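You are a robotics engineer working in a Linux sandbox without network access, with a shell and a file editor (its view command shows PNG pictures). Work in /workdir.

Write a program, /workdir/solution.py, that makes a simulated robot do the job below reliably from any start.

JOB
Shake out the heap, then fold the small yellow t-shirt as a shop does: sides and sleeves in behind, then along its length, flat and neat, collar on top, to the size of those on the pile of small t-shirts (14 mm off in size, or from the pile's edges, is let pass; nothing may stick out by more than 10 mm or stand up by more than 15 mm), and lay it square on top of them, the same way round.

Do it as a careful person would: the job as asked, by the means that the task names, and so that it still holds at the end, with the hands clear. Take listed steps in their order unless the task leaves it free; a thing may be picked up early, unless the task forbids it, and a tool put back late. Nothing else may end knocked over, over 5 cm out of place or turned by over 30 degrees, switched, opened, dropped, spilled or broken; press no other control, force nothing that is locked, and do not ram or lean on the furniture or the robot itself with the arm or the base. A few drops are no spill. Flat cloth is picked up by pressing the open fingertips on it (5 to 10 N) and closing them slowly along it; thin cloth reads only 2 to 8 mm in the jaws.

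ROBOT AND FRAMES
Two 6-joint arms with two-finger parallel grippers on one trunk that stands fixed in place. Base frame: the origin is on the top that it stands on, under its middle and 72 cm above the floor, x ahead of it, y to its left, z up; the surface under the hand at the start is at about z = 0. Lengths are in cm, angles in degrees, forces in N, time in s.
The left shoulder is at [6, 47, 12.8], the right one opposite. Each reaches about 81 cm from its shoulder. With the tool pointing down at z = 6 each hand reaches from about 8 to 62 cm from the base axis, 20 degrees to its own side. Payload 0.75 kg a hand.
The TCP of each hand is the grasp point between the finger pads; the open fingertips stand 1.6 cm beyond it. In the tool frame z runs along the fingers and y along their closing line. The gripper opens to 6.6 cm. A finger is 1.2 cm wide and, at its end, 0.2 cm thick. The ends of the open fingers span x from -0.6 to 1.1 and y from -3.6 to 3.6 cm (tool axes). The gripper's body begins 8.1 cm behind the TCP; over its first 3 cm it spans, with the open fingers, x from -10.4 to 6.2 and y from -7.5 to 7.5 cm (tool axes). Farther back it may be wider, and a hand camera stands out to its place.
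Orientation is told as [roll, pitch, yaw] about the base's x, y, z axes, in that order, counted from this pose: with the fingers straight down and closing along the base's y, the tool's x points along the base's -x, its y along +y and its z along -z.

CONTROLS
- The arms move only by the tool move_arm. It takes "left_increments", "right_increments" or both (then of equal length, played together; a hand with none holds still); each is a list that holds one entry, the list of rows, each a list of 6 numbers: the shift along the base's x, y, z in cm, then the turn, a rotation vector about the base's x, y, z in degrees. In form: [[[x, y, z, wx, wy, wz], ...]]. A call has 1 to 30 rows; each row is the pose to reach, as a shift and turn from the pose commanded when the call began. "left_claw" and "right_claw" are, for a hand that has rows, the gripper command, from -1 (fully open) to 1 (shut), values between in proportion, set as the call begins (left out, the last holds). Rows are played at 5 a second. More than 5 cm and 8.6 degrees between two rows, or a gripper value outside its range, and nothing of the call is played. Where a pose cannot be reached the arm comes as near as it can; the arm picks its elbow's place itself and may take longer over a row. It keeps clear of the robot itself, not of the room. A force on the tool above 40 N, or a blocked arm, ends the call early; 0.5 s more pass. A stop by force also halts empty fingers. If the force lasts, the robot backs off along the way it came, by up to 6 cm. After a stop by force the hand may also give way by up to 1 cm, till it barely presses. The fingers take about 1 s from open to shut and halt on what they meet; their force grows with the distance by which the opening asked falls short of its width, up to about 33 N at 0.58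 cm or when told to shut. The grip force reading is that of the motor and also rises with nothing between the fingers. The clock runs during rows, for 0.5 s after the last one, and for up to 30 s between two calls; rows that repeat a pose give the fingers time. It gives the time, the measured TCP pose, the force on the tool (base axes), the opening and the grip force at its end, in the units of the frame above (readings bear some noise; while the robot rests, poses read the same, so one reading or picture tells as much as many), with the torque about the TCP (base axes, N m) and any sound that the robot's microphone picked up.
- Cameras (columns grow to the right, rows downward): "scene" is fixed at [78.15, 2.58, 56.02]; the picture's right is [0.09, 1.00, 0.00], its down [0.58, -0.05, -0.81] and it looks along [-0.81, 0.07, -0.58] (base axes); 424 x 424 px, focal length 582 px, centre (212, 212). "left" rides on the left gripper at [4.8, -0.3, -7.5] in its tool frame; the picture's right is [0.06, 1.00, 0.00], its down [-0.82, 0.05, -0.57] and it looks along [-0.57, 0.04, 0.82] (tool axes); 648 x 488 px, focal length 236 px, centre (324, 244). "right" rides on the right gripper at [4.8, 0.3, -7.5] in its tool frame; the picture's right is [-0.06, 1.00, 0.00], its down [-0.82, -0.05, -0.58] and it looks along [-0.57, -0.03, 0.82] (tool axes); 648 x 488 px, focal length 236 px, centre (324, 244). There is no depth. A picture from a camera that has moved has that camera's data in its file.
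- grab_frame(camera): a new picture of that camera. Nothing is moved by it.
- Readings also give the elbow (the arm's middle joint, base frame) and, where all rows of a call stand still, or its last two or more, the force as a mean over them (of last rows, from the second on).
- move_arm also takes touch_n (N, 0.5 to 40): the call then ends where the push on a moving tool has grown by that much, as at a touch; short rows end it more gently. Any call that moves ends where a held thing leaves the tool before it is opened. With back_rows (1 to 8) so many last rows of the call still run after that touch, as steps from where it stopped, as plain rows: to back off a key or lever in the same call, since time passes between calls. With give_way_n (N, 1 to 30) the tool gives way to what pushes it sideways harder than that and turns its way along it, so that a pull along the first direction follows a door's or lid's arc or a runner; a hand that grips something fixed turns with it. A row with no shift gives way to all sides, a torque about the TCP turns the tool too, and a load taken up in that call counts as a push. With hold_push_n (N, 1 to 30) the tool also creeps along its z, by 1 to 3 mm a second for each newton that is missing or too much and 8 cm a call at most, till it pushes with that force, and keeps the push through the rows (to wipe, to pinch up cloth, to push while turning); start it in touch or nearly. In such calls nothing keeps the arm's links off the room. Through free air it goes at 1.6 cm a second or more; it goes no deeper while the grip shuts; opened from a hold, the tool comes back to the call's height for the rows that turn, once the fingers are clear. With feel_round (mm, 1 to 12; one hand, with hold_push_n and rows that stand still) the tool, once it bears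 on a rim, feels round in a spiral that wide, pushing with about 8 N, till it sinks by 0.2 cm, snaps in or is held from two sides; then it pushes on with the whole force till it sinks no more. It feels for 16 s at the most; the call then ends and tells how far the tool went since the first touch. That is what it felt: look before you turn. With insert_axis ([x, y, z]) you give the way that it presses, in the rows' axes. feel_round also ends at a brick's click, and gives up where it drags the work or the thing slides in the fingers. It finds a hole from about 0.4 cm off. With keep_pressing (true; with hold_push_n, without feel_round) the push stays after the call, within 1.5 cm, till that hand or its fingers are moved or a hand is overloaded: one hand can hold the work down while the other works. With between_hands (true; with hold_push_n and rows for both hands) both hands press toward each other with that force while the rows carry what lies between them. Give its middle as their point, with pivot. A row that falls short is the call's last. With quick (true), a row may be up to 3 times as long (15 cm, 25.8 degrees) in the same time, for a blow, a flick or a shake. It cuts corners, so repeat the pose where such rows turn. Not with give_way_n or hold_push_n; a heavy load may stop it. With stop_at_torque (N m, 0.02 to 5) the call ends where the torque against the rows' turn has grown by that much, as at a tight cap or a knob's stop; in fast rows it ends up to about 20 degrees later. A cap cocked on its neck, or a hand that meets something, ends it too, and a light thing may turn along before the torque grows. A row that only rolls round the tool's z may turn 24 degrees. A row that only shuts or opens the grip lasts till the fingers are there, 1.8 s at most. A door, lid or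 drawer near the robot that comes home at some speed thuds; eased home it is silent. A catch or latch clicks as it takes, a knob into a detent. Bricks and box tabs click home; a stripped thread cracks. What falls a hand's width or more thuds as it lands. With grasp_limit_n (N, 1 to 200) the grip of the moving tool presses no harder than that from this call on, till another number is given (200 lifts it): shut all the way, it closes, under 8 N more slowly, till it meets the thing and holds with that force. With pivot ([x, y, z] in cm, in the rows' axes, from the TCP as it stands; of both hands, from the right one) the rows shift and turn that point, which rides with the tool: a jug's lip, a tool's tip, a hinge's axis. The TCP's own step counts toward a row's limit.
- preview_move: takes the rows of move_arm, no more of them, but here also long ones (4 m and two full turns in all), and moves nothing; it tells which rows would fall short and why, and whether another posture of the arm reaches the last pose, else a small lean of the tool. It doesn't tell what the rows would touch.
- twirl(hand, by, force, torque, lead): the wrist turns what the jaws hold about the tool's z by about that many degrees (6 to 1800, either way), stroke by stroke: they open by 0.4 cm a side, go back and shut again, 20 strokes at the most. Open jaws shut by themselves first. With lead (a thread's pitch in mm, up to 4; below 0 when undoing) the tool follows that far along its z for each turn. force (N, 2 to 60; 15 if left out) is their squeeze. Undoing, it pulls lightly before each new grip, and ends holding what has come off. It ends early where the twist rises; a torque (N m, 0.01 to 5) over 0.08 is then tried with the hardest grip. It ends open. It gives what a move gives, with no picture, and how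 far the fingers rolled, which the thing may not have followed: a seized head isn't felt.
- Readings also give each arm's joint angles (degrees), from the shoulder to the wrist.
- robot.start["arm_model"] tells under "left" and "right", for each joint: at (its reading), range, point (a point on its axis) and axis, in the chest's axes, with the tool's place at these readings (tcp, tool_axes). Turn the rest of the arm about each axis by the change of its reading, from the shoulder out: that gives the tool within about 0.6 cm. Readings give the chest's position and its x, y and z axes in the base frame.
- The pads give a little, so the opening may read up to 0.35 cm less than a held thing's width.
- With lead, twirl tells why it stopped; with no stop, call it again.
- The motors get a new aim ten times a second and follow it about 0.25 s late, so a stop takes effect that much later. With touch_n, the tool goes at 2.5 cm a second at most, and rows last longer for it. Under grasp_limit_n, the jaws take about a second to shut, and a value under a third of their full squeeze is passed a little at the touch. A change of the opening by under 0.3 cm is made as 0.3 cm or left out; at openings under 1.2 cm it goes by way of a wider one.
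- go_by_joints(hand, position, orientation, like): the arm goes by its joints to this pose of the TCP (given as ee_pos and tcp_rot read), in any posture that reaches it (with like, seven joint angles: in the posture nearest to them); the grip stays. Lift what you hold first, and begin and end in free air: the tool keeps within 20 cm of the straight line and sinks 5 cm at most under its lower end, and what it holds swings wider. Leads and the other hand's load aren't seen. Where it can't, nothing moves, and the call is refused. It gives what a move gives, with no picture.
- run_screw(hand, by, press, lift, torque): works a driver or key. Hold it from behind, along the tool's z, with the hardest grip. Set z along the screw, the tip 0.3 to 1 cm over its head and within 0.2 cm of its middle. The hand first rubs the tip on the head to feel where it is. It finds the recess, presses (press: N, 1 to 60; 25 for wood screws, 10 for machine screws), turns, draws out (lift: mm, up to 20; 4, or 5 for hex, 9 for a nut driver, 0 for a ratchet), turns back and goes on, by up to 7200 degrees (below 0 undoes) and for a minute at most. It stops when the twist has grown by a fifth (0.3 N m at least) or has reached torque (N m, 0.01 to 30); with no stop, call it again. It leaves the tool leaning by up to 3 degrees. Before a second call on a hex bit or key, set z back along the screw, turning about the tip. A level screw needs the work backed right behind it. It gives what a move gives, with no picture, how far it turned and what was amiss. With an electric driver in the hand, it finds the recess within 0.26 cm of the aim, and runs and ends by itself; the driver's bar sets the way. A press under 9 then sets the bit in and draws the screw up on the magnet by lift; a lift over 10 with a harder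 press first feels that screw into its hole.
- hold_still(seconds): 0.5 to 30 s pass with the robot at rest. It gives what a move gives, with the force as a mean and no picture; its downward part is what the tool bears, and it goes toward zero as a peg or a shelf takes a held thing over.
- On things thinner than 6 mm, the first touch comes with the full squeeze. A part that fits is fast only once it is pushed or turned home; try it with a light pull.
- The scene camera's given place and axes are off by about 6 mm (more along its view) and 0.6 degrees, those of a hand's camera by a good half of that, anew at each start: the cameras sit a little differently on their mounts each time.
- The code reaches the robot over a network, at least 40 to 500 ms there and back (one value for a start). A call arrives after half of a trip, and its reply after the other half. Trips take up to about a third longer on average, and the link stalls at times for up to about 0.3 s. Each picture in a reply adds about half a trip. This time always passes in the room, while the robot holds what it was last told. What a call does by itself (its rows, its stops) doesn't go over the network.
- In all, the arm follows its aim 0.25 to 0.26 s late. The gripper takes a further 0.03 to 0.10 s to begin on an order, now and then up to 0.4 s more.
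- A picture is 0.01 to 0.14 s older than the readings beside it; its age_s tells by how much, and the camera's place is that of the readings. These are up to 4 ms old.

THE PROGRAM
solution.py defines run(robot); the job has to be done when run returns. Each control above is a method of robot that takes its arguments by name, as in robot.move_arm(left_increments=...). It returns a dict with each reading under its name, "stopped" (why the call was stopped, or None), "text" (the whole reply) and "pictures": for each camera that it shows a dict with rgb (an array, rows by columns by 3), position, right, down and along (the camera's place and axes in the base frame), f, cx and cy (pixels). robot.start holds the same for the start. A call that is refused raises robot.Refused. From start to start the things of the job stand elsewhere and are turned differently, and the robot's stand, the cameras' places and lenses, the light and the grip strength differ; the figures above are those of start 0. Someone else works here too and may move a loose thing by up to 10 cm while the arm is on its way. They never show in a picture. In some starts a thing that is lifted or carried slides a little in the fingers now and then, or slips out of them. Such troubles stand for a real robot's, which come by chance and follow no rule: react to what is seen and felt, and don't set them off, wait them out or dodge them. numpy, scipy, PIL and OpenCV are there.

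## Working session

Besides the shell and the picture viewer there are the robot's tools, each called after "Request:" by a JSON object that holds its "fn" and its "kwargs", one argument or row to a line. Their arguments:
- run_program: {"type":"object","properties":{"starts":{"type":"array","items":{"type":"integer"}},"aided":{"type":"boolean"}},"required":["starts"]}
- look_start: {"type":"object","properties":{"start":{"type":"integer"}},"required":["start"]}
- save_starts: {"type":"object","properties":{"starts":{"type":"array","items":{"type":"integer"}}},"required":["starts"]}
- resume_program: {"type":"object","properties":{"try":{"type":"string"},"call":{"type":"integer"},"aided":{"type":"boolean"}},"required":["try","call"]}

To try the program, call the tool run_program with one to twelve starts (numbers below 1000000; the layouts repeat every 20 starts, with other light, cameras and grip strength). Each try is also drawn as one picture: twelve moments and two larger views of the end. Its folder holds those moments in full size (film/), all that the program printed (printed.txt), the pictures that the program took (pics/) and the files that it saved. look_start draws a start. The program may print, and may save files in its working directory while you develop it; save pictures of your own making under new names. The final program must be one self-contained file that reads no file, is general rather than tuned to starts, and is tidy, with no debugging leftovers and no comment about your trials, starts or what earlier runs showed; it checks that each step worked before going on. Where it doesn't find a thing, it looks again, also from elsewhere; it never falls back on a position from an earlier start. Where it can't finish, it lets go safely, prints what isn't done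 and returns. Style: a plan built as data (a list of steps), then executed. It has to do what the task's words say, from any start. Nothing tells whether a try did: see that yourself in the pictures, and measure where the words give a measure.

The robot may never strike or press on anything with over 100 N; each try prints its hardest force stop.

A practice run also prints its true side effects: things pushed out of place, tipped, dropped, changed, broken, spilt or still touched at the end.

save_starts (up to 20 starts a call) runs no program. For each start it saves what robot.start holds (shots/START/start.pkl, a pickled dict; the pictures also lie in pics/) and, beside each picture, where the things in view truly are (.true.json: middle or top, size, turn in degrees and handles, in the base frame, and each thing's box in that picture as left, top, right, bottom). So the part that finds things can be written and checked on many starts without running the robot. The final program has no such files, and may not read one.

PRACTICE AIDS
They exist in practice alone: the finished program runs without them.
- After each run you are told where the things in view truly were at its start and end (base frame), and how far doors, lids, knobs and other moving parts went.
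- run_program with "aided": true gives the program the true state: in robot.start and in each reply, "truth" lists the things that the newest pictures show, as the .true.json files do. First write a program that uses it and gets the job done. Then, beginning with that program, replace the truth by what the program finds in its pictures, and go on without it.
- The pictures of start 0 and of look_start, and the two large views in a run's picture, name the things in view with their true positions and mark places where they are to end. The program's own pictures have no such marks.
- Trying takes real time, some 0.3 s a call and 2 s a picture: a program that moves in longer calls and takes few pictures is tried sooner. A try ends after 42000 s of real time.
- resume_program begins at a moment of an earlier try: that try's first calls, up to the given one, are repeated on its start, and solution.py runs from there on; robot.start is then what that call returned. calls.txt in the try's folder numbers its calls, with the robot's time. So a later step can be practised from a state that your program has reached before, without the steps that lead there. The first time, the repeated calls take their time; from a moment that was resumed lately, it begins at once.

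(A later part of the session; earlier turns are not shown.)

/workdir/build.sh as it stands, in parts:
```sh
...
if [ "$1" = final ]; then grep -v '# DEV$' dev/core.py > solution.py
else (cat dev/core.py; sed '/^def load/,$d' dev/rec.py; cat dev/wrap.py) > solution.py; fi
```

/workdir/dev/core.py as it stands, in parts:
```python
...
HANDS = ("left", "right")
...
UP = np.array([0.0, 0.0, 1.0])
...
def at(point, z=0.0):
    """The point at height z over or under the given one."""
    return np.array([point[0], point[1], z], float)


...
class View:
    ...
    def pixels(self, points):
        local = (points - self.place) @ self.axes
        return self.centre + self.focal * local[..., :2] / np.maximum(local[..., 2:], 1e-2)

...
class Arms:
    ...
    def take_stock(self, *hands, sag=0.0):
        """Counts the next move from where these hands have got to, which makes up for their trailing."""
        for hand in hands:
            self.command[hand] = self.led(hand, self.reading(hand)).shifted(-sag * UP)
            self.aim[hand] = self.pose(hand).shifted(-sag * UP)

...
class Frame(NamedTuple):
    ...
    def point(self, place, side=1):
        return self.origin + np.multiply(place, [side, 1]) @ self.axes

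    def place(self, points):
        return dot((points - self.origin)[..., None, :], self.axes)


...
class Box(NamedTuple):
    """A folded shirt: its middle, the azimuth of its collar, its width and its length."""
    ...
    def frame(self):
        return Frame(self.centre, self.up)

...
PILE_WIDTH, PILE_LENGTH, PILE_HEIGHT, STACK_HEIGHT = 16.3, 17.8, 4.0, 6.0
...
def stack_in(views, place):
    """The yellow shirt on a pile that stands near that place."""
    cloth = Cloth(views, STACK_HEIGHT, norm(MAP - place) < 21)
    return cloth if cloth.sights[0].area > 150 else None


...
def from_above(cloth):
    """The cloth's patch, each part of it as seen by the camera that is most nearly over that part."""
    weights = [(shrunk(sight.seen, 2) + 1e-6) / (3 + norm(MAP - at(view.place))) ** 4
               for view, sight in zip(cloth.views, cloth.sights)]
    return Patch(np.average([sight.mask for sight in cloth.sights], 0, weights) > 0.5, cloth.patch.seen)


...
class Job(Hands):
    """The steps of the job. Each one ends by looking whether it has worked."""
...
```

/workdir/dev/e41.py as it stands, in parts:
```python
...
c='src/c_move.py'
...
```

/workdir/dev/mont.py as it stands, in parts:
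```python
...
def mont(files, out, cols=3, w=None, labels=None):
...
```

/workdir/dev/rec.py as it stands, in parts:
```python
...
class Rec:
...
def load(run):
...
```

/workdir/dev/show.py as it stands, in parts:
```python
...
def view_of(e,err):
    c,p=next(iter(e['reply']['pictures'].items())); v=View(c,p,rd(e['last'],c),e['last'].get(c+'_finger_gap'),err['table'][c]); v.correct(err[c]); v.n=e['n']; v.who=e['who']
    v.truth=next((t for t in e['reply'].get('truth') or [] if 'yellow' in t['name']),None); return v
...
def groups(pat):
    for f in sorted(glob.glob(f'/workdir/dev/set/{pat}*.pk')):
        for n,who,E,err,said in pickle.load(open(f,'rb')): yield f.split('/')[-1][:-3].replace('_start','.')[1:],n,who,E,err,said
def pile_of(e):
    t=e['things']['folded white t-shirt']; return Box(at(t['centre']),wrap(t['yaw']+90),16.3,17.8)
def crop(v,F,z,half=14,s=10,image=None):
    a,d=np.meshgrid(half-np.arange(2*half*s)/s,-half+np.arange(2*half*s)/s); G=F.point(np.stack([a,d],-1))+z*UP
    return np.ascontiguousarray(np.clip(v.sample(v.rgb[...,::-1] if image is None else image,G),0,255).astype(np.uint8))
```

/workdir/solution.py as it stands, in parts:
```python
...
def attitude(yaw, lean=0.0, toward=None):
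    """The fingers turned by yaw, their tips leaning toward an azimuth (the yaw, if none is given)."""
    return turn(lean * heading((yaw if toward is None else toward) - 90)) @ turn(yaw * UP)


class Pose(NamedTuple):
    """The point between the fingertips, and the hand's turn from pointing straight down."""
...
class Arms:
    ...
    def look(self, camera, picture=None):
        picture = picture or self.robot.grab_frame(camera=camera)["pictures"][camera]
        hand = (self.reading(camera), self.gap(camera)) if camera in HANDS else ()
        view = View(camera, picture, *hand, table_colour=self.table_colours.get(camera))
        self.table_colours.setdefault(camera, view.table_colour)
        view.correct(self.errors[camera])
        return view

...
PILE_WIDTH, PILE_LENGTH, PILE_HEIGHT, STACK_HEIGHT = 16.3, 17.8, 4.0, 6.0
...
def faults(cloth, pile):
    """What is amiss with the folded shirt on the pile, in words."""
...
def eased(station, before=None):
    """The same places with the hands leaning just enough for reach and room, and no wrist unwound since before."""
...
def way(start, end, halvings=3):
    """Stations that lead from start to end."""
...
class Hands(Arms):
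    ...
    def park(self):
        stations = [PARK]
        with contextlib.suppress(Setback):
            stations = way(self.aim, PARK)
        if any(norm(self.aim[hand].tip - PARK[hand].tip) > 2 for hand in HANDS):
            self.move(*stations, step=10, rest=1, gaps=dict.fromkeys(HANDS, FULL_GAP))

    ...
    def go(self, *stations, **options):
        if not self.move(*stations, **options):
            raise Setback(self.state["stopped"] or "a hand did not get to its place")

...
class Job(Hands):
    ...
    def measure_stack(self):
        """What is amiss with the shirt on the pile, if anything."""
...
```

View /workdir/runs/021_start204/film.png

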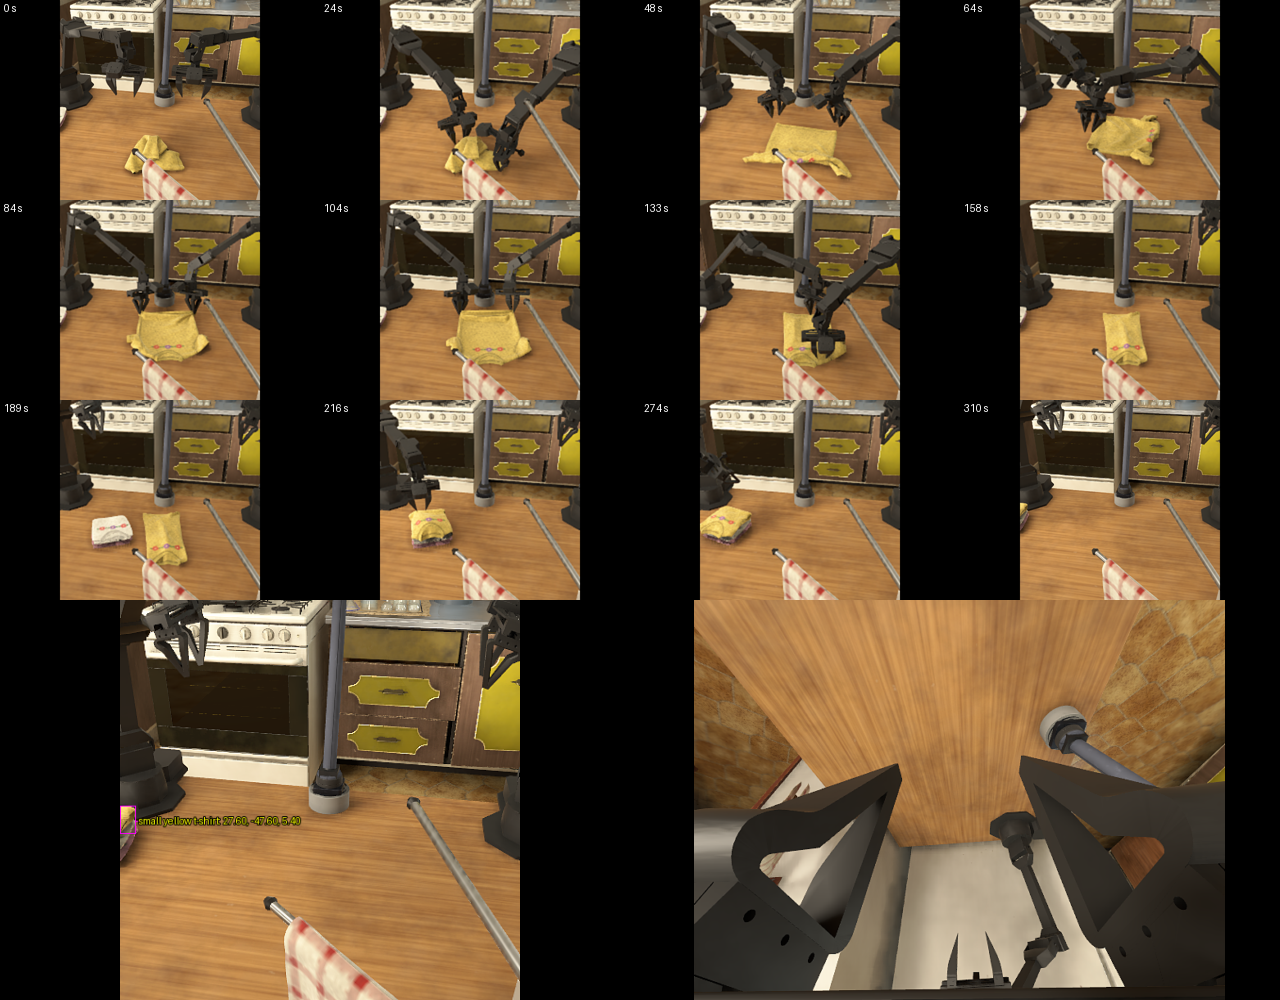

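```bash
cd /workdir/dev; export OMP_NUM_THREADS=1; cat > t74.py <<'E'
"""before / after the push back, in the true pile frame; true corners in pile frame"""
from show import *
ims=[];labs=[]; Z=5.5
G=list(groups(sys.argv[1]))
last={}
for i,(name,n,who,E,err,said) in enumerate(G):
    if 'neaten/measure' in who: last[name]=(E,err)
    if 'report' in who:
      for E,err in (last[name],(E,err)):
        P=pile_of(E[-1]); v=view_of(E[0],err); s=14
        im=crop(v,P.frame,Z,12.5,s); c=lambda a,d:(int((12.5-a)*s),int((12.5+d)*s))
        cv2.rectangle(im,c(8.15,-8.9),c(-8.15,8.9),(255,0,0),1); cv2.rectangle(im,c(9.55,-10.3),c(-9.55,10.3),(0,0,255),1)
        t=E[0]['things']['small yellow t-shirt']
        for p in t['corners']:
            a,d=P.frame.place(np.array(p)); cv2.drawMarker(im,c(a,d),(255,255,255),0,8)
        print(name,np.round(P.frame.place(np.array(t['corners'])),1).tolist(),np.round(P.frame.place(np.array(t['centre'])),1),t['top_z'],t.get('size'),np.round(v.place-P.centre))
        ims.append(im); labs.append(f'{name}#{v.n}')
mont(ims,'/workdir/view/a.jpg',6,310,labs)
E
python3 t74.py 021
```

```text
21.202 [[7.6, -7.4], [6.9, 8.4], [-7.8, 7.3], [-7.9, -6.9]] [0.  1.2] 7.5 None [-1.  5. 35.]
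21.202 [[7.5, -7.3], [6.8, 8.5], [-7.9, 7.4], [-8.1, -6.7]] [-0.1  1.3] 7.5 None [-1.  4. 36.]
21.203 [[8.9, -6.6], [5.9, 9.1], [-7.3, 7.3], [-6.0, -7.7]] [0.4 1.1] 7.8 None [-0.  5. 35.]
21.203 [[6.0, 9.2], [-7.3, 7.5], [-5.8, -7.8], [8.7, -6.6]] [0.4 1.1] 7.6 None [ 2.  4. 36.]
21.204 [[7.7, -7.4], [6.2, 8.1], [-8.5, 8.0], [-8.2, -8.0]] [-0.6  0.7] 7.5 None [ 0.  4. 35.]
21.204 [[7.5, -7.5], [6.1, 8.1], [-8.8, 8.0], [-8.3, -8.1]] [-0.7  0.6] 7.5 None [ 1.  4. 36.]
21.206 [[9.2, -7.4], [7.3, 7.7], [-7.0, 7.6], [-6.6, -8.5]] [0.5 0.6] 7.3 None [-1.  6. 36.]
21.206 [[9.1, -7.3], [7.1, 7.9], [-7.1, 7.7], [-6.8, -8.3]] [0.3 0.7] 7.3 None [-1.  5. 37.]
21.207 [[9.3, -6.8], [7.1, 7.9], [-7.0, 7.6], [-6.8, -8.3]] [0.3 0.3] 7.5 None [-0.  5. 35.]
21.207 [[9.4, -6.4], [6.9, 8.2], [-7.3, 7.7], [-7.1, -8.1]] [0.2 0.5] 7.6 None [-0.  5. 36.]
21.208 [[8.3, -6.7], [7.3, 8.4], [-7.6, 7.8], [-6.5, -8.4]] [0.2 1.2] 7.6 None [-0.  5. 36.]
21.208 [[8.4, -6.6], [7.1, 8.6], [-7.7, 8.1], [-6.5, -8.4]] [0.2 1.3] 7.5 None [ 1.  5. 37.]
21.211 [[8.4, -7.6], [7.7, 8.2], [-7.1, 8.1], [-7.5, -7.2]] [0.4 0.9] 7.3 None [-0.  5. 35.]
21.211 [[7.6, 8.4], [-7.2, 8.1], [-7.4, -7.3], [8.4, -7.4]] [0.4 1. ] 7.3 None [ 2.  4. 35.]
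21.213 [[7.4, -7.3], [6.6, 8.4], [-7.5, 7.8], [-8.2, -7.8]] [-0.2  0.8] 7.4 None [-1.  6. 36.]
21.213 [[6.3, 8.5], [-7.9, 7.7], [-8.1, -7.9], [7.4, -7.2]] [-0.3  0.9] 7.4 None [ 1.  5. 36.]
21.215 [[8.1, -7.0], [6.7, 8.0], [-7.2, 7.8], [-8.4, -7.4]] [-0.2  0.8] 7.5 None [-0.  4. 35.]
21.215 [[8.0, -6.8], [6.6, 8.1], [-7.2, 8.0], [-8.5, -7.4]] [-0.4  0.9] 7.5 None [ 1.  4. 35.]
21.216 [[8.1, -6.4], [7.0, 8.3], [-7.9, 7.9], [-8.2, -8.1]] [-0.5  0.8] 7.1 None [-0.  5. 35.]
21.216 [[6.9, 8.3], [-7.9, 8.0], [-8.3, -8.0], [8.0, -6.3]] [-0.5  0.9] 7.3 None [ 4.  4. 35.]
21.218 [[7.5, -8.1], [7.3, 8.0], [-7.4, 7.9], [-8.2, -8.2]] [0.2 0.5] 7.2 None [-0.  4. 35.]
21.218 [[7.1, 8.2], [-7.5, 7.9], [-8.1, -8.2], [7.6, -7.9]] [0.2 0.5] 7.3 None [ 1.  4. 36.]
21.219 [[8.5, -7.8], [7.5, 7.4], [-7.0, 8.2], [-6.6, -8.7]] [0.5 0.5] 7.3 None [-1.  5. 35.]
21.219 [[8.6, -7.8], [7.6, 7.5], [-7.1, 8.1], [-6.6, -8.7]] [0.4 0.5] 7.3 None [-0.  5. 36.]
```

View /workdir/view/a.jpg

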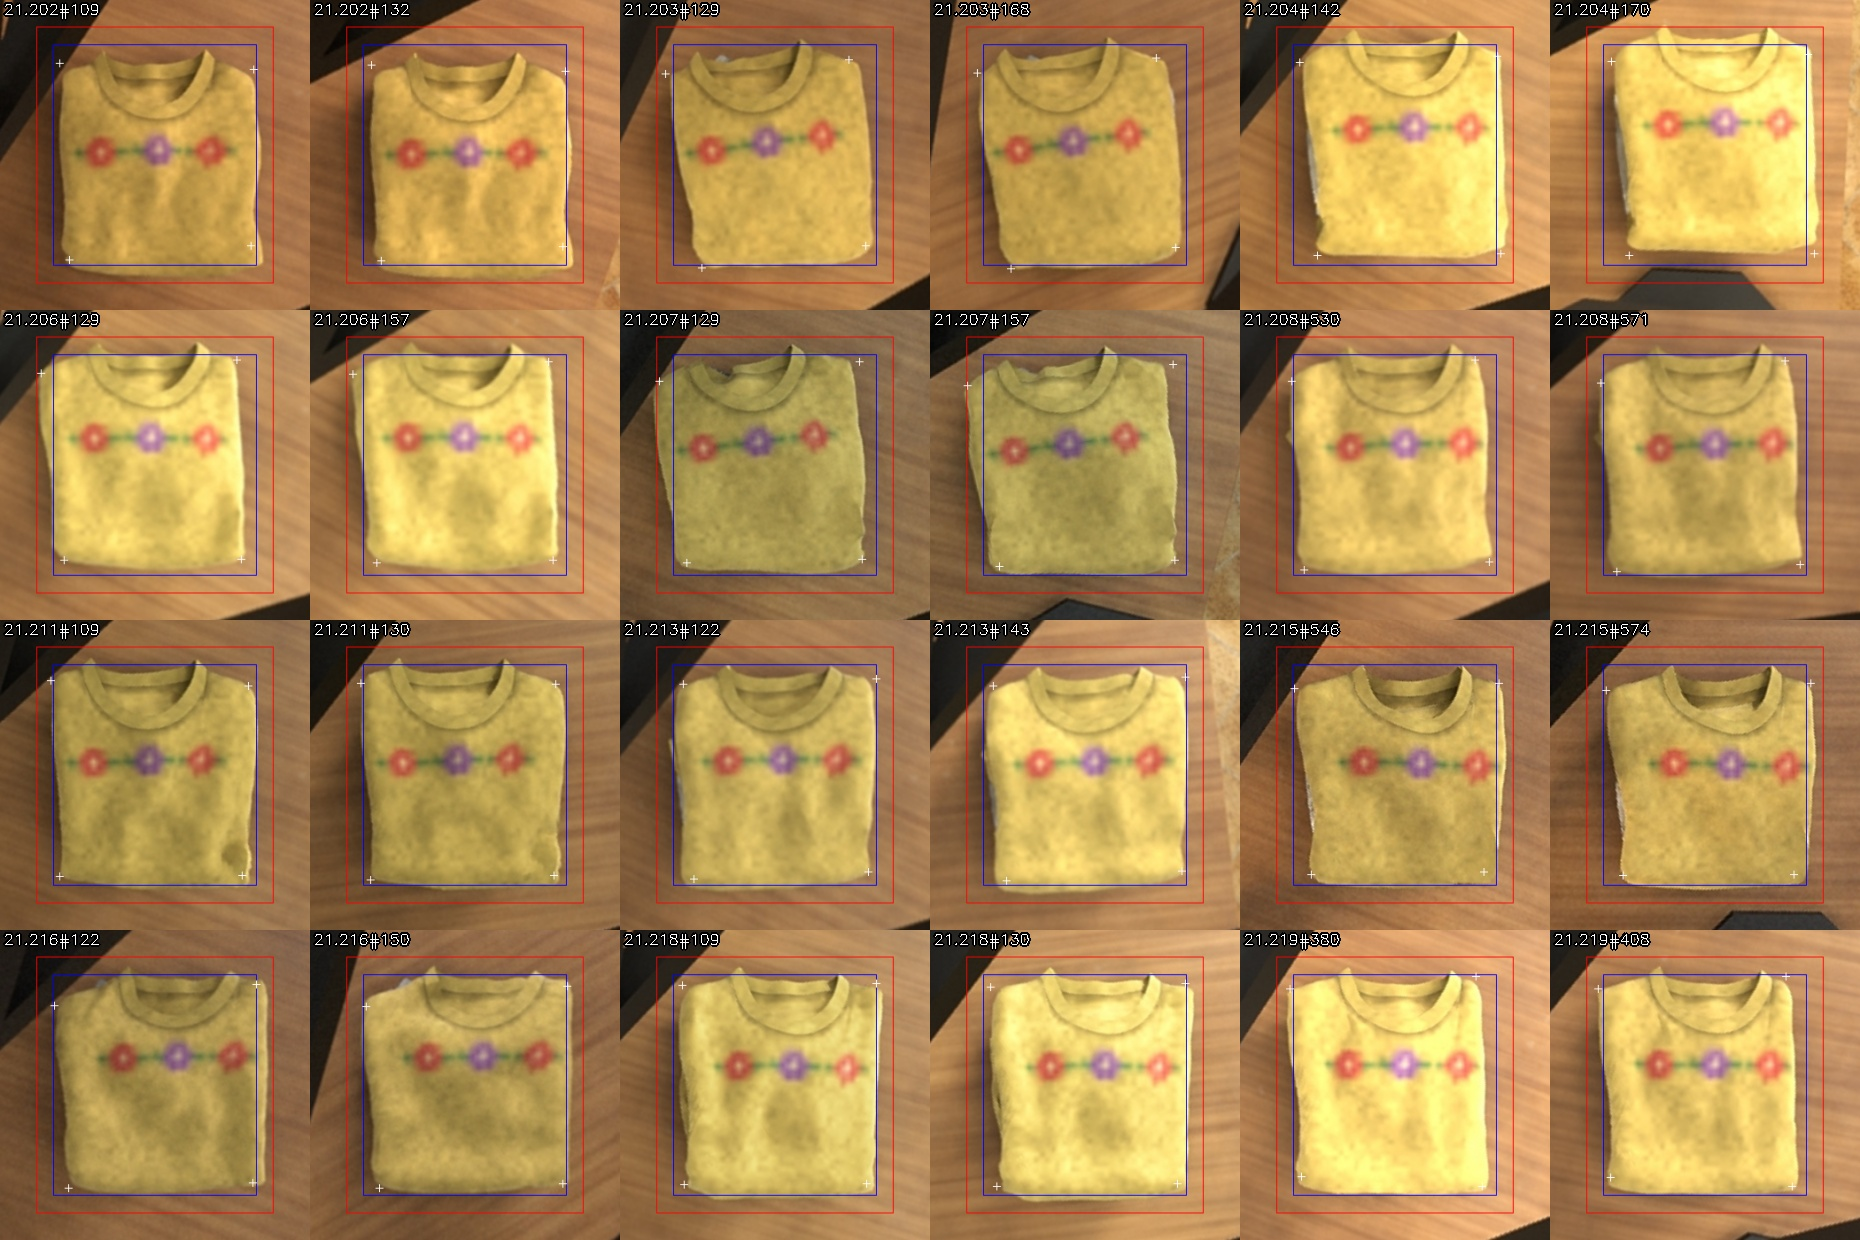

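```bash
cd /workdir/dev; export OMP_NUM_THREADS=1; cat > t75.py <<'E'
from show import *
G=list(groups('021_start204'))
ims=[];labs=[]
for i,(name,n,who,E,err,said) in enumerate(G):
    if 'measure' in who:
        P=pile_of(E[-1]); V=[view_of(e,err) for e in E]
        C=stack_in(V,P.centre)
        for v,s in zip(V,C.sights):
            im=crop(v,P.frame,6,14,10); c=lambda a,d:(int((14-a)*10),int((14+d)*10))
            for p,k in zip(P.frame.place(s.outline),s.in_sight): cv2.circle(im,c(*p),1,(0,255,0) if k else (0,0,255),-1)
            ims.append(im); labs.append(f'{v.n} {np.round(v.place-P.centre)}')
        im=crop(V[0],P.frame,6,14,10); s=from_above(C)
        for p,k in zip(P.frame.place(s.outline),s.in_sight): cv2.circle(im,c(*p),1,(0,255,0) if k else (0,0,255),-1)
        ims.append(im); labs.append('merged')
mont(ims,'/workdir/view/a.jpg',6,280,labs)
E
python3 t75.py; cd ..; grep -n -B12 -A12 'passed its limit' runs/021_start207/trace.txt | grep -v 'shirt \[' | cut -c1-220 | head -50; for s in 208 215; do grep -B8 'way is blocked' runs/021_start$s/trace.txt | cut -c1-200; done
```

```text
285-#88 fetch_pile/find_pile/pile_near/look_from/look {'camera': 'right'} t=None real=1997
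286-  >> pile [ 25.6 -40.6] 18 [([25.7, -41.2], 18), ([26.1, -41.4], 16)]
287-#89 fetch_pile/slide_pile/park {'left_claw': -1.0, 'right_claw': -1.0, 'quick': True} t=130.0 real=2000
288-      left 9 [28.04, 28.51, 42.53] [2.1, -13.0, -93.3] F [-2.5, 2.8, -4.7] gap 6.58 0.1
289-      right 9 [28.11, -21.14, 41.62] [-2.0, -11.2, 83.6] F [-5.9, -6.7, -9.4] gap 6.6 0.0
291-  >> push right [ 22.1 -21. ] 3 arc [1.0, 20.0, -15.0, 0.0]
292-#90 fetch_pile/slide_pile/go {'right_claw': -1.0, 'quick': True} t=135.7 real=2011
293-      right 8 [27.45, -53.04, 5.4] [7.6, -17.5, 103.0] F [0.1, -0.8, 4.3] gap 6.6 0.1
295-#91 fetch_pile/slide_pile/go {} t=139.7 real=2019
296-      right 16 [22.36, -33.44, 2.48] [0.4, -16.5, 93.1] F [-1.0, 0.3, -2.6] gap 6.6 0.1
297:      !! stopped in row 16 (right hand): the force on the tool passed its limit at 40 N (the readings are from after the stop); the commanded pose is now the measured one ['stops so far: 1, the hardest at 40 N', 'sto
299:  >> setback slide the stopped in row 16 (right hand): the force on the tool passed its limit at 40 N (the readings are from after the stop); the commanded pose is now the measured one
300-#92 put_down {} t=141.2 real=2021
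301-      right 3 [22.96, -33.93, 11.35] [-0.7, -15.6, 91.0] F [2.2, 1.6, -5.7] gap 6.6 0.0
302-      !! None ['stops so far: 1, the hardest at 40 N']
304-#93 fetch_pile/find_pile/park {'left_claw': -1.0, 'right_claw': -1.0, 'quick': True} t=143.1 real=2023
305-      left 5 [28.01, 28.51, 42.56] [2.1, -13.0, -93.3] F [-3.5, 0.6, -6.4] gap 6.58 0.1
306-      right 5 [28.34, -20.84, 42.0] [-3.3, -11.9, 84.2] F [-5.5, -6.9, -12.2] gap 6.6 0.1
307-      !! None ['stops so far: 1, the hardest at 40 N']
309-#94 fetch_pile/find_pile/pile_near/look_from/go {'right_claw': -1.0, 'quick': True} t=145.7 real=2027
310-      right 9 [23.95, -36.6, 24.7] [-13.3, 35.2, -69.4] F [8.0, 0.2, 3.8] gap 6.6 0.1
311-      !! None ['stops so far: 1, the hardest at 40 N']
      right 9 [27.65, -20.48, 41.7] [1.3, -10.2, 88.7] F [-6.8, -6.3, -11.7] gap 6.6 0.0
      shirt [[28.6, 3.1, 0.2], [37.4, 7.6, 0.7], [39.4, 9.7, 1.7], [35.7, 11.6, 0.1]] [39.3, 7.9, 0.3] 0.26 5.3
#255 set_pile_aside/slide_pile/find_pile/pile_near/look_from/go {'right_claw': -1.0, 'quick': True} t=421.3 real=4444
      right 9 [30.55, -27.04, 24.82] [-12.7, 43.7, -52.9] F [11.1, 3.7, 2.4] gap 6.6 0.1
      shirt [[28.6, 3.1, 0.2], [37.4, 7.6, 0.7], [39.4, 9.7, 1.7], [35.7, 11.6, 0.1]] [39.3, 7.9, 0.3] 0.26 5.3
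#256 set_pile_aside/slide_pile/find_pile/pile_near/look_from/look {'camera': 'right'} t=None real=4445
  >> pile [ 32.8 -30.9] 15 [([32.3, -31.3], 15), ([32.4, -31.2], 15)]
  >> state 0.19 0.25 False None 287
  >> setback shake the the way is blocked
      right 10 [27.43, -19.31, 41.76] [1.8, -13.2, 88.6] F [-6.5, -6.4, -12.1] gap 6.6 0.1
      shirt [[30.0, 9.0, 0.2], [32.4, 3.0, 0.2], [33.8, 4.1, 0.2], [36.4, 12.3, 0.1]] [35.8, 8.4, 1.7] 0.25 6.0
#225 set_pile_aside/slide_pile/find_pile/pile_near/look_from/go {'right_claw': -1.0, 'quick': True} t=421.5 real=4538
      right 9 [31.66, -25.94, 25.2] [-9.5, 44.7, -53.2] F [11.4, 3.8, 2.3] gap 6.6 0.0
      shirt [[30.0, 9.0, 0.2], [32.4, 3.0, 0.2], [33.8, 4.1, 0.2], [36.4, 12.3, 0.1]] [35.8, 8.4, 1.7] 0.25 6.0
#226 set_pile_aside/slide_pile/find_pile/pile_near/look_from/look {'camera': 'right'} t=None real=4539
  >> pile [ 33.9 -30.9] 0 [([33.8, -30.7], 1), ([34.0, -30.8], -1)]
  >> state 0.19 0.25 False None 325
  >> setback shake the the way is blocked
```

View /workdir/view/a.jpg

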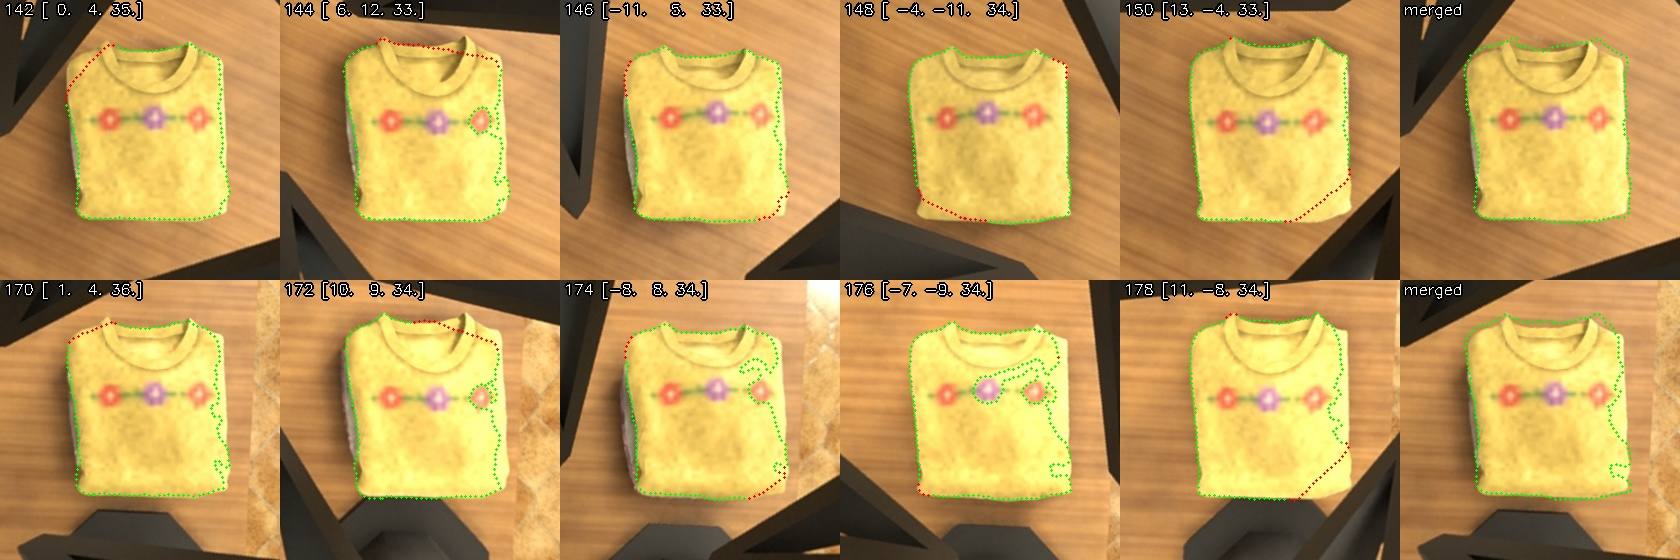

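```bash
cd /workdir/dev; export OMP_NUM_THREADS=1; cat > t76.py <<'E'
from show import *
G=list(groups('021_start204'))
name,n,who,E,err,said=[g for g in G if 'report' in g[2]][0]
P=pile_of(E[-1])
for e in E[:4:3]:
    v=view_of(e,err); print(v.table_colour)
    for d in (-4,2):
      for a in np.arange(-4,-10.5,-.7):
        x,y=v.pixels(P.frame.point((a,d))+6*UP).round().astype(int); print(round(a,1),d,v.rgb[y,x],np.round([v.tint[y,x],v.pale[y,x],v.level[y,x]],2),v.yellow[y,x])
log=load('021_start207')
for e in log:
    if e.get('n') in (90,91) and e['what']=='move_arm':
        print(e['reply']['text']); print(np.round(e['args']['right_increments'][0],1))
E
python3 t76.py; ls ../runs/021_start207 ../runs/021_start207/film
```

```text
[np.float32(0.33617687), np.float32(0.55668736), np.float32(420.24362)]
-4.0 -4 [254 241 127] [0.51 0.22 1.5 ] True
-4.7 -4 [253 241 129] [0.49 0.23 1.51] True
-5.4 -4 [255 242 137] [0.42 0.27 1.52] True
-6.1 -4 [253 234 132] [0.38 0.25 1.49] True
-6.8 -4 [255 255 148] [0.48 0.36 1.58] False
-7.5 -4 [255 251 141] [0.5  0.31 1.56] True
-8.2 -4 [252 255 172] [0.34 0.5  1.63] False
-8.9 -4 [227 168 110] [-0.07  0.17  1.21] False
-9.6 -4 [237 176 113] [-0.06  0.17  1.27] False
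-10.3 -4 [238 177 114] [-0.06  0.17  1.27] False
-4.0 2 [255 223 108] [0.45 0.07 1.42] True
-4.7 2 [253 230 116] [0.48 0.13 1.46] True
-5.4 2 [254 248 134] [0.52 0.26 1.53] True
-6.1 2 [255 248 134] [0.51 0.26 1.53] True
-6.8 2 [253 230 114] [0.49 0.12 1.45] True
-7.5 2 [253 233 120] [0.49 0.17 1.47] True
-8.2 2 [252 255 150] [0.47 0.38 1.58] False
-8.9 2 [211 157  97] [-0.02  0.13  1.13] False
-9.6 2 [212 156  97] [-0.05  0.13  1.13] False
-10.3 2 [214 158 101] [-0.06  0.15  1.15] False
[np.float32(0.33071518), np.float32(0.54562235), np.float32(487.40942)]
-4.0 -4 [254 254 142] [0.52 0.31 1.36] True
-4.7 -4 [255 255 145] [0.49 0.32 1.36] True
-5.4 -4 [255 236 139] [0.35 0.27 1.3 ] True
-6.1 -4 [254 238 142] [0.34 0.3  1.31] True
-6.8 -4 [254 255 153] [0.46 0.37 1.37] False
-7.5 -4 [254 254 154] [0.44 0.39 1.38] False
-8.2 -4 [254 254 168] [0.37 0.46 1.4 ] False
-8.9 -4 [189 148  84] [0.11 0.16 0.97] False
-9.6 -4 [209 148  93] [-0.07  0.07  0.94] False
-10.3 -4 [221 159  98] [-0.05  0.08  1.  ] False
-4.0 2 [255 246 123] [0.58 0.17 1.3 ] True
-4.7 2 [255 254 143] [0.53 0.29 1.35] True
-5.4 2 [254 254 140] [0.54 0.29 1.35] True
-6.1 2 [255 255 137] [0.56 0.26 1.34] True
-6.8 2 [254 244 121] [0.58 0.15 1.29] True
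-7.5 2 [255 255 137] [0.56 0.27 1.35] True
-8.2 2 [253 255 148] [0.49 0.34 1.36] True
-8.9 2 [199 146  80] [0.09 0.09 0.97] False
-9.6 2 [220 161 101] [-0.05  0.1   1.  ] False
-10.3 2 [219 159  99] [-0.06  0.09  1.  ] False
t: 135.7
left_ee_pos: [28.02, 28.49, 42.55]
left_tcp_rot: [2.2, -13.0, -93.3]
left_ft_force: [-1.8, 2.3, -3.4]
left_torque: [-0.1, -0.03, -0.01]
left_finger_gap: 6.58
left_grasp_force: 0.0
left_joint angles: [33.0, -7.1, 0.0, 58.5, 11.7, 119.6, -53.5]
left_elbow: [7.9, 45.81, 43.29]
right_ee_pos: [27.45, -53.04, 5.4]
right_tcp_rot: [7.6, -17.5, 103.0]
right_ft_force: [0.1, -0.8, 4.3]
right_torque: [0.01, 0.31, 0.09]
right_finger_gap: 6.6
right_grasp_force: 0.1
right_joint angles: [-23.9, -3.0, 0.0, 131.8, 9.8, 68.3, -133.2]
right_elbow: [10.0, -48.81, 43.09]
right joints allow a turn about the tool's z of: [300.0, -40.0]
chest position: [0.0, 0.01, 12.81]
chest axes: [[1.0, 0.0, 0.0], [0.0, 1.0, 0.0], [0.0, 0.0, 1.0]]
[[ -0.1  -7.2  -5.3   0.    0.5   4. ]
 [ -0.  -13.8 -11.   -0.1   2.4   7.8]
 [ -0.1 -20.2 -16.5   0.4   4.9  11.6]
 [ -0.  -26.4 -22.5   2.1   8.8  15.6]
 [ -0.1 -32.5 -27.8   4.3  10.7  19.7]
 [ -0.3 -32.1 -32.3   4.6  10.6  20.7]
 [ -0.5 -31.7 -36.7   5.1  10.3  21.6]
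 [ -0.5 -31.7 -36.7   5.1  10.3  21.6]]
t: 139.7
left_ee_pos: [28.02, 28.49, 42.56]
left_tcp_rot: [2.2, -13.0, -93.3]
left_ft_force: [-2.1, 1.8, -1.7]
left_torque: [-0.07, -0.03, -0.03]
left_finger_gap: 6.58
left_grasp_force: 0.0
left_joint angles: [33.0, -7.0, 0.0, 58.5, 11.7, 119.6, -53.5]
left_elbow: [7.9, 45.81, 43.29]
right_ee_pos: [22.36, -33.44, 2.48]
right_tcp_rot: [0.4, -16.5, 93.1]
right_ft_force: [-1.0, 0.3, -2.6]
right_torque: [0.08, -0.2, -0.13]
right_finger_gap: 6.6
right_grasp_force: 0.1
right_joint angles: [25.3, -15.3, 0.0, 151.6, 24.2, 40.3, -86.0]
right_elbow: [4.0, -47.87, 43.31]
right joints allow a turn about the tool's z of: [260.0, -90.0]
chest position: [0.0, 0.01, 12.81]
chest axes: [[1.0, 0.0, 0.0], [0.0, 1.0, 0.0], [0.0, 0.0, 1.0]]
stops so far: 1, the hardest at 40 N
stopped in row 16 (right hand): the force on the tool passed its limit at 40 N (the readings are from after the stop); the commanded pose is now the measured one
[[  0.1   0.4  -1.7   0.2  -0.8   0.3]
 [  0.2   0.7  -3.5   0.3  -1.7   0.5]
 [  0.1   1.8  -2.9  -0.2  -3.1   0.4]
 [ -0.2   3.   -2.9  -0.2  -3.3   0.4]
 [ -0.9   4.5  -3.   -0.3  -3.6  -1. ]
 [ -1.5   6.   -3.   -0.3  -3.9  -2.3]
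 [ -2.1   7.6  -2.9  -0.4  -4.2  -3.6]
 [ -2.7   9.1  -2.9  -0.4  -4.6  -4.8]
 [ -3.1  10.7  -2.9  -0.3  -5.   -6. ]
 [ -3.6  12.3  -2.9  -0.3  -5.5  -7.2]
 [ -4.   13.9  -2.9  -0.1  -6.   -8.4]
 [ -4.3  15.6  -2.8   0.   -6.5  -9.5]
 [ -4.6  17.2  -2.8   0.3  -7.1 -10.5]
 [ -4.9  18.9  -2.8   0.6  -7.6 -11.6]
 [ -4.8  20.8  -2.7   0.8  -7.9 -12.6]
 [ -5.2  22.5  -2.8   0.8  -8.  -13.6]]
../runs/021_start207:
calls.txt
film
film.png
log.pk
pics
printed.txt
solution.py
trace.txt

../runs/021_start207/film:
00_0s.png
01_24s.png
02_42s.png
03_57s.png
04_74s.png
05_94s.png
06_121s.png
07_149s.png
08_175s.png
09_204s.png
10_241s.png
11_282s.png
```

```bash
cd /workdir/dev; export OMP_NUM_THREADS=1; cat > t77.py <<'E'
import re,glob,sys
for f in sorted(glob.glob('/workdir/runs/02[01]*/trace.txt')):
    who=None; out=[]; seq=[]
    for l in open(f):
        if l.startswith('#'): who=l.split()[1]
        elif '>> edges' in l: out.append('E'+l.split()[-1])
        elif '>> folded length' in l: out.append('|')
        elif l.strip().startswith('shirt [') and who:
            k={'fold_onto_pile/park':'L','neaten/square_sides/park':'P','neaten/measure_stack/park':'S'}.get(who)
            if k: out.append(k+l.split()[-1])
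        elif '>> box' in l: out.append(';')
    print(f.split('/')[-2],' '.join(out))
E
python3 t77.py; grep -A3 'pat_flat/go' ../runs/021_start203/trace.txt | cut -c1-200 | head -20
```

```text
020_start182 E2.7 E2.6 | L8.0 P7.4 S7.4 S7.4 ; P7.4 S7.4 S7.4 ; E2.7 E2.6 | L8.2 P7.8 S7.8 S7.8 ; P7.8 S7.8 S7.8 ; E2.8 E3.0 | L8.2 P7.3 S7.3 S7.3 ; ;
020_start183 E2.5 E2.6 | L7.8 P7.1 S7.1 S7.1 ; P7.1 S7.1 S7.1 ; E3.1 E3.0 | L7.8 P7.1 S7.1 S7.1 ; P7.0 S7.0 S7.0 ; E2.7 E2.4 | L8.2 P7.3 S7.3 S7.3 ; ;
020_start184 E2.8 E2.6 | L8.0 P7.4 S7.4 S7.4 ; P7.3 S7.3 S7.3 ; E2.5 E2.9 | L8.1 P7.4 S7.4 S7.4 ; P7.1 S7.1 S7.1 ; E2.8 E2.6 | L8.1 P7.2 S7.2 S7.2 ; P7.1 S7.1 S7.1 ; E3.0 E2.6 | L7.7 P7.3 S7.3 S7.3 ; P7.2 S7.2 S7.2 ; E2.6 E3.0 | L8.1 P7.2 S7.2 S7.2 ; P7.2 S7.2 S7.2 ; ;
020_start185 E2.9 E2.9 | L8.2 P7.4 S7.4 S7.4 ; ;
020_start186 E2.4 E2.5 E2.8 | L8.1 P7.4 S7.4 S7.4 ; P7.4 S7.4 S7.4 ; E2.5 E2.9 | L8.3 P7.8 S7.8 S7.8 ; P7.8 S7.8 S7.8 ; E2.6 E2.5 | L7.8 P7.4 S7.4 S7.4 ; ;
020_start187 E2.8 E2.8 | L8.0 P7.3 S7.3 S7.3 ; P7.2 S7.2 S7.2 ; E2.5 E2.9 | L7.9 P7.2 S7.2 S7.2 ; P7.1 S7.1 S7.1 ; ;
020_start188 E2.6 E3.1 E3.1 | L9.2 P7.9 S7.9 S7.9 ; P7.8 S7.8 S7.8 ; E2.7 E2.6 E2.6 E2.7 | L7.5 P7.2 S7.2 S7.2 ; P7.1 S7.1 S7.1 ; E2.5 E2.6 E3.6 | L8.6 P7.7 S7.7 S7.7 ; P7.6 S7.6 S7.6 ; E2.5 E2.7 E2.6 E3.1 | L8.3 P7.7 S7.7 S7.7 ; P7.7 S7.7 S7.7 ; E2.9 E2.9 | L8.4 P7.8 S7.8 S7.8 ; P7.7 S7.7 S7.7 ; ;
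020_start189 E2.8 E2.9 | L8.3 P7.2 S7.2 S7.2 ; ;
020_start190 E2.3 E2.9 | L7.9 P7.2 S7.2 S7.2 ; ;
020_start193 E2.8 E2.7 | L8.1 P7.4 S7.4 S7.4 ; ;
020_start197 E2.6 E3.1 | L8.3 P7.3 S7.3 S7.3 ; ;
020_start201 E2.8 E3.0 | L8.1 P7.3 S7.3 S7.3 ; ;
021_start202 E2.3 E3.0 | L8.2 P7.5 S7.5 S7.5 ; ;
021_start203 E3.0 E3.1 | L8.7 P7.8 S7.8 S7.8 ; P7.6 S7.6 S7.6 ; ;
021_start204 E2.8 E3.2 | L8.6 P7.5 S7.5 S7.5 ; ;
021_start206 E2.8 E2.9 | L8.5 P7.3 S7.3 S7.3 ; ;
021_start207 E2.1 E2.2 | L8.2 P7.5 S7.5 S7.5 ; ;
021_start208 E2.8 E2.8 E2.6 E2.6 | L7.6 P7.5 S7.5 S7.5 ; P7.6 S7.6 S7.6 ; E2.6 E3.2 | L8.3 P7.6 S7.6 S7.6 ; P7.4 S7.4 S7.4 ; ;
021_start211 E2.9 E3.1 | L8.0 P7.3 S7.3 S7.3 ; ;
021_start213 E2.2 E2.8 | L8.3 P7.4 S7.4 S7.4 ; ;
021_start215 E2.7 E2.5 | L8.4 P7.3 S7.3 S7.3 ; P7.1 S7.1 S7.1 ; E2.8 E2.5 | L8.1 P7.3 S7.3 S7.3 ; P7.3 S7.3 S7.3 ; E2.2 E2.8 | L8.5 P7.5 S7.5 S7.5 ; ;
021_start216 E2.6 E2.6 | L7.6 P7.1 S7.1 S7.1 ; ;
021_start218 E2.6 E2.6 | L8.1 P7.2 S7.2 S7.2 ; ;
021_start219 E2.4 E2.9 | L8.1 P7.3 S7.3 S7.3 ; P7.2 S7.2 S7.2 ; E2.5 E2.8 | L8.2 P7.3 S7.3 S7.3 ; ;
#121 neaten/pat_flat/go {'right_claw': 0.09090909090909083, 'quick': True} t=223.9 real=3465
      right 5 [34.78, -18.14, 14.97] [0.1, 1.3, 12.9] F [0.3, 0.9, 4.9] gap 2.97 0.1
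      shirt [[35.5, -11.3, 5.3], [35.3, -18.4, 4.8], [34.5, -17.1, 5.1], [31.9, -12.7, 5.8]] [38.0, -11.4, 4.5] 0.26 8.7
#122 neaten/pat_flat/go {} t=230.8 real=3542
      right 30 [28.01, -12.97, 10.93] [-0.3, -0.4, 12.4] F [-4.5, -8.1, -1.7] gap 2.97 0.0
      shirt [[35.5, -11.1, 5.0], [35.3, -18.4, 4.7], [34.6, -17.1, 5.0], [31.8, -12.7, 5.5]] [38.2, -11.4, 4.3] 0.27 7.9
#123 neaten/pat_flat/go {} t=235.2 real=3580
      right 18 [26.7, -19.41, 19.09] [-0.1, -0.5, 12.2] F [0.7, 1.6, -6.0] gap 2.97 0.1
      shirt [[35.5, -11.1, 5.0], [35.3, -18.4, 4.7], [34.6, -17.1, 5.0], [31.8, -12.7, 5.5]] [38.2, -11.3, 4.3] 0.28 7.8
#124 neaten/square_sides/park {'left_claw': -1.0, 'right_claw': -1.0, 'quick': True} t=237.1 real=3582
--
#139 neaten/pat_flat/go {'right_claw': 0.09090909090909083, 'quick': True} t=263.6 real=3612
      right 5 [34.62, -17.74, 15.6] [-2.4, 0.9, 12.8] F [0.5, 0.0, 4.0] gap 2.97 0.1
      shirt [[35.5, -11.1, 5.0], [35.3, -18.4, 4.7], [34.6, -17.1, 5.0], [31.8, -12.7, 5.5]] [38.2, -11.3, 4.3] 0.28 7.8
#140 neaten/pat_flat/go {} t=270.5 real=3673
      right 30 [27.82, -12.97, 10.62] [-0.4, -0.7, 12.5] F [-4.9, -8.4, -1.7] gap 2.97 0.1
      shirt [[35.6, -10.9, 5.0], [35.3, -18.4, 4.7], [34.6, -17.1, 5.0], [31.8, -12.7, 5.4]] [38.3, -11.2, 4.3] 0.28 7.6
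#141 neaten/pat_flat/go {} t=274.9 real=3706
      right 18 [26.8, -19.33, 18.44] [-0.3, -0.7, 12.2] F [1.9, 0.6, -4.4] gap 2.97 0.1
      shirt [[35.6, -10.9, 5.0], [35.3, -18.4, 4.7], [34.6, -17.1, 5.0], [31.8, -12.7, 5.4]] [38.3, -11.1, 4.4] 0.28 7.6
```

```bash
cd /workdir; sed -n 112,126p runs/021_start203/calls.txt | cut -c1-160; grep -n '^#11[5-9]\|^#12[01]' runs/021_start203/trace.txt | cut -c1-120; grep '>> pile\|>> cal' runs/021_start203/trace.txt | cut -c1-400
cat > dev/exp.sh <<'E'
#!/bin/bash
# exp.sh RUN PILE_INDEX script : solution.py for a resumed experiment
cd /workdir; cat src/[a-z]_*.py > dev/core.py
(cat dev/core.py; sed '/^def load/,$d' dev/rec.py
python3 - $1 $2 <<'P'
import sys,re
L=open(f'/workdir/runs/{sys.argv[1]}/trace.txt').read().split('\n')
c=[l for l in L if '>> cal' in l][-1]; print('ERR='+c[c.rindex('{'):])
p=[l for l in L if '>> pile' in l][int(sys.argv[2])]; x,y,u=re.match(r'.*?pile \[\s*(\S+)\s+(\S+?)\s*\] (\S+)',p).groups(); print(f'PILE=Box(at(({x},{y})),{u},PILE_WIDTH,PILE_LENGTH)')
P
cat $3
cat <<'P'
def run(robot):
    R=Rec(robot,limit=100); job=Job(R); job.errors={k:np.array(v) for k,v in ERR.items()}; job.pile=PILE; job.take_stock(*HANDS)
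    try: trial(job)
    except Exception: print(traceback.format_exc())
P
) > solution.py
E
chmod +x dev/exp.sh
```

```text
112 210.8 s grab_frame
113 211.3 s grab_frame
114 211.9 s grab_frame
115 213.5 s move_arm
116 215.3 s move_arm
117 216.7 s move_arm
118 218.8 s move_arm
119 221.4 s move_arm
120 221.8 s grab_frame
121 223.9 s move_arm
122 230.8 s move_arm
123 235.2 s move_arm
124 237.1 s move_arm
125 239.4 s move_arm
126 244.7 s move_arm
369:#115 fold_onto_pile/carry/go {} t=213.5 real=3344
374:#116 fold_onto_pile/carry/go {} t=215.3 real=3383
379:#117 fold_onto_pile/carry/go {} t=216.7 real=3424
384:#118 fold_onto_pile/let_go {'left_claw': 0.1515151515151515, 'right_claw': 0.1515151515151515, 'quick': True} t=218.
389:#119 fold_onto_pile/park {'left_claw': -1.0, 'right_claw': -1.0, 'quick': True} t=221.4 real=3462
393:#120 fold_onto_pile/look {'camera': 'right'} t=None real=3463
394:#121 neaten/pat_flat/go {'right_claw': 0.09090909090909083, 'quick': True} t=223.9 real=3465
  >> cal {'left': 798, 'right': 736} {'left': [-0.635, 0.05, -0.091, -0.129, -2.211, -1.223, 0.347, -0.057, 0.362, -0.181, 0.049, -0.033], 'right': [-0.6, 0.028, -0.016, 0.306, -0.219, -1.558, -0.202, -0.072, 0.314, -0.452, -0.039, -0.017], 'scene': [0.116, -0.162, 0.666, -0.076, 0.304, 0.376]}
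  >> pile [ 28.1 -32.2] -8 [([28.0, -32.2], -7), ([28.3, -32.5], -9)]
  >> pile [ 28.1 -32.3] -8 [([28.0, -32.2], -7), ([28.3, -32.5], -9)]
  >> pile [ 29.2 -16.3] 8 [([28.9, -16.2], 9), ([29.2, -16.4], 8)]
  >> pile [ 31.2 -15.6] 13 [([31.0, -15.5], 13), ([31.2, -15.7], 12)]
  >> pile [ 31.4 -15.6] 14 [([31.0, -15.5], 13), ([31.2, -15.7], 12)]
  >> pile [ 27.9 -31.2] -22 [([27.8, -31.0], -22), ([28.2, -30.8], -22)]
```

```bash
cd /workdir; cat > dev/x1.py <<'E'
def pat(job,spots,low,gap=3.0,high=4.5,yaw=0,step=3.1,dwell=0):
    pile=job.pile
    tips=[at(pile.frame.point(s),PILE_HEIGHT+z) for s in spots for z in (high,low,*[low+1e-3]*dwell,high)]
    first,*st=[eased({"right":Pose(t,attitude(pile.up+yaw))}) for t in [tips[0]+5*UP,*tips,tips[-1]+8*UP]]
    job.go(*way(job.aim,first),step=10,rest=1,gaps={"right":gap}); job.take_stock("right"); job.go(*st,step=step)
def show(job,name):
    job.park(); job.look("scene"); job.look("right"); t=job.robot.shirt
    print(name,'top',t['top_z'],np.round(job.pile.frame.place(np.array(t['corners'])),1).tolist(),t['centre'],job.robot.things['folded white t-shirt']['centre'],'t',job.state['t'],flush=True)
def trial(job):
    grid=[(a*(-1)**r,d) for r,d in enumerate((-3.5,-1.5,0.5,2.5,4.5,6.5)) for a in (-4,0,4)]
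    show(job,'laid')
    pat(job,grid,1.0,2.0); show(job,'dense 1.0')
    pat(job,grid,0.0,2.0); show(job,'dense 0.0')
    pat(job,grid,-1.0,2.0); show(job,'dense -1.0')
    job.robot.hold_still(seconds=8); show(job,'waited')
    print(job.measure_stack(),faults.note)
E
dev/exp.sh 021_start203 3 dev/x1.py; tail -30 solution.py | head -12
```

```text
                t=s.shirt
                if t: print('      shirt',t['own_corners'],t['neck'],t['lies_open'],t['top_z'],file=s.f)
            s.f.flush()
            return r
        return call
def start_number():
    import re
    m=re.search(r'start(\d+)',os.getcwd()); return int(m.group(1)) if m else 0
ERR={'left': [-0.635, 0.05, -0.091, -0.129, -2.211, -1.223, 0.347, -0.057, 0.362, -0.181, 0.049, -0.033], 'right': [-0.6, 0.028, -0.016, 0.306, -0.219, -1.558, -0.202, -0.072, 0.314, -0.452, -0.039, -0.017], 'scene': [0.116, -0.162, 0.666, -0.076, 0.304, 0.376]}
PILE=Box(at((31.2,-15.6)),13,PILE_WIDTH,PILE_LENGTH)
def pat(job,spots,low,gap=3.0,high=4.5,yaw=0,step=3.1,dwell=0):
    pile=job.pile
```

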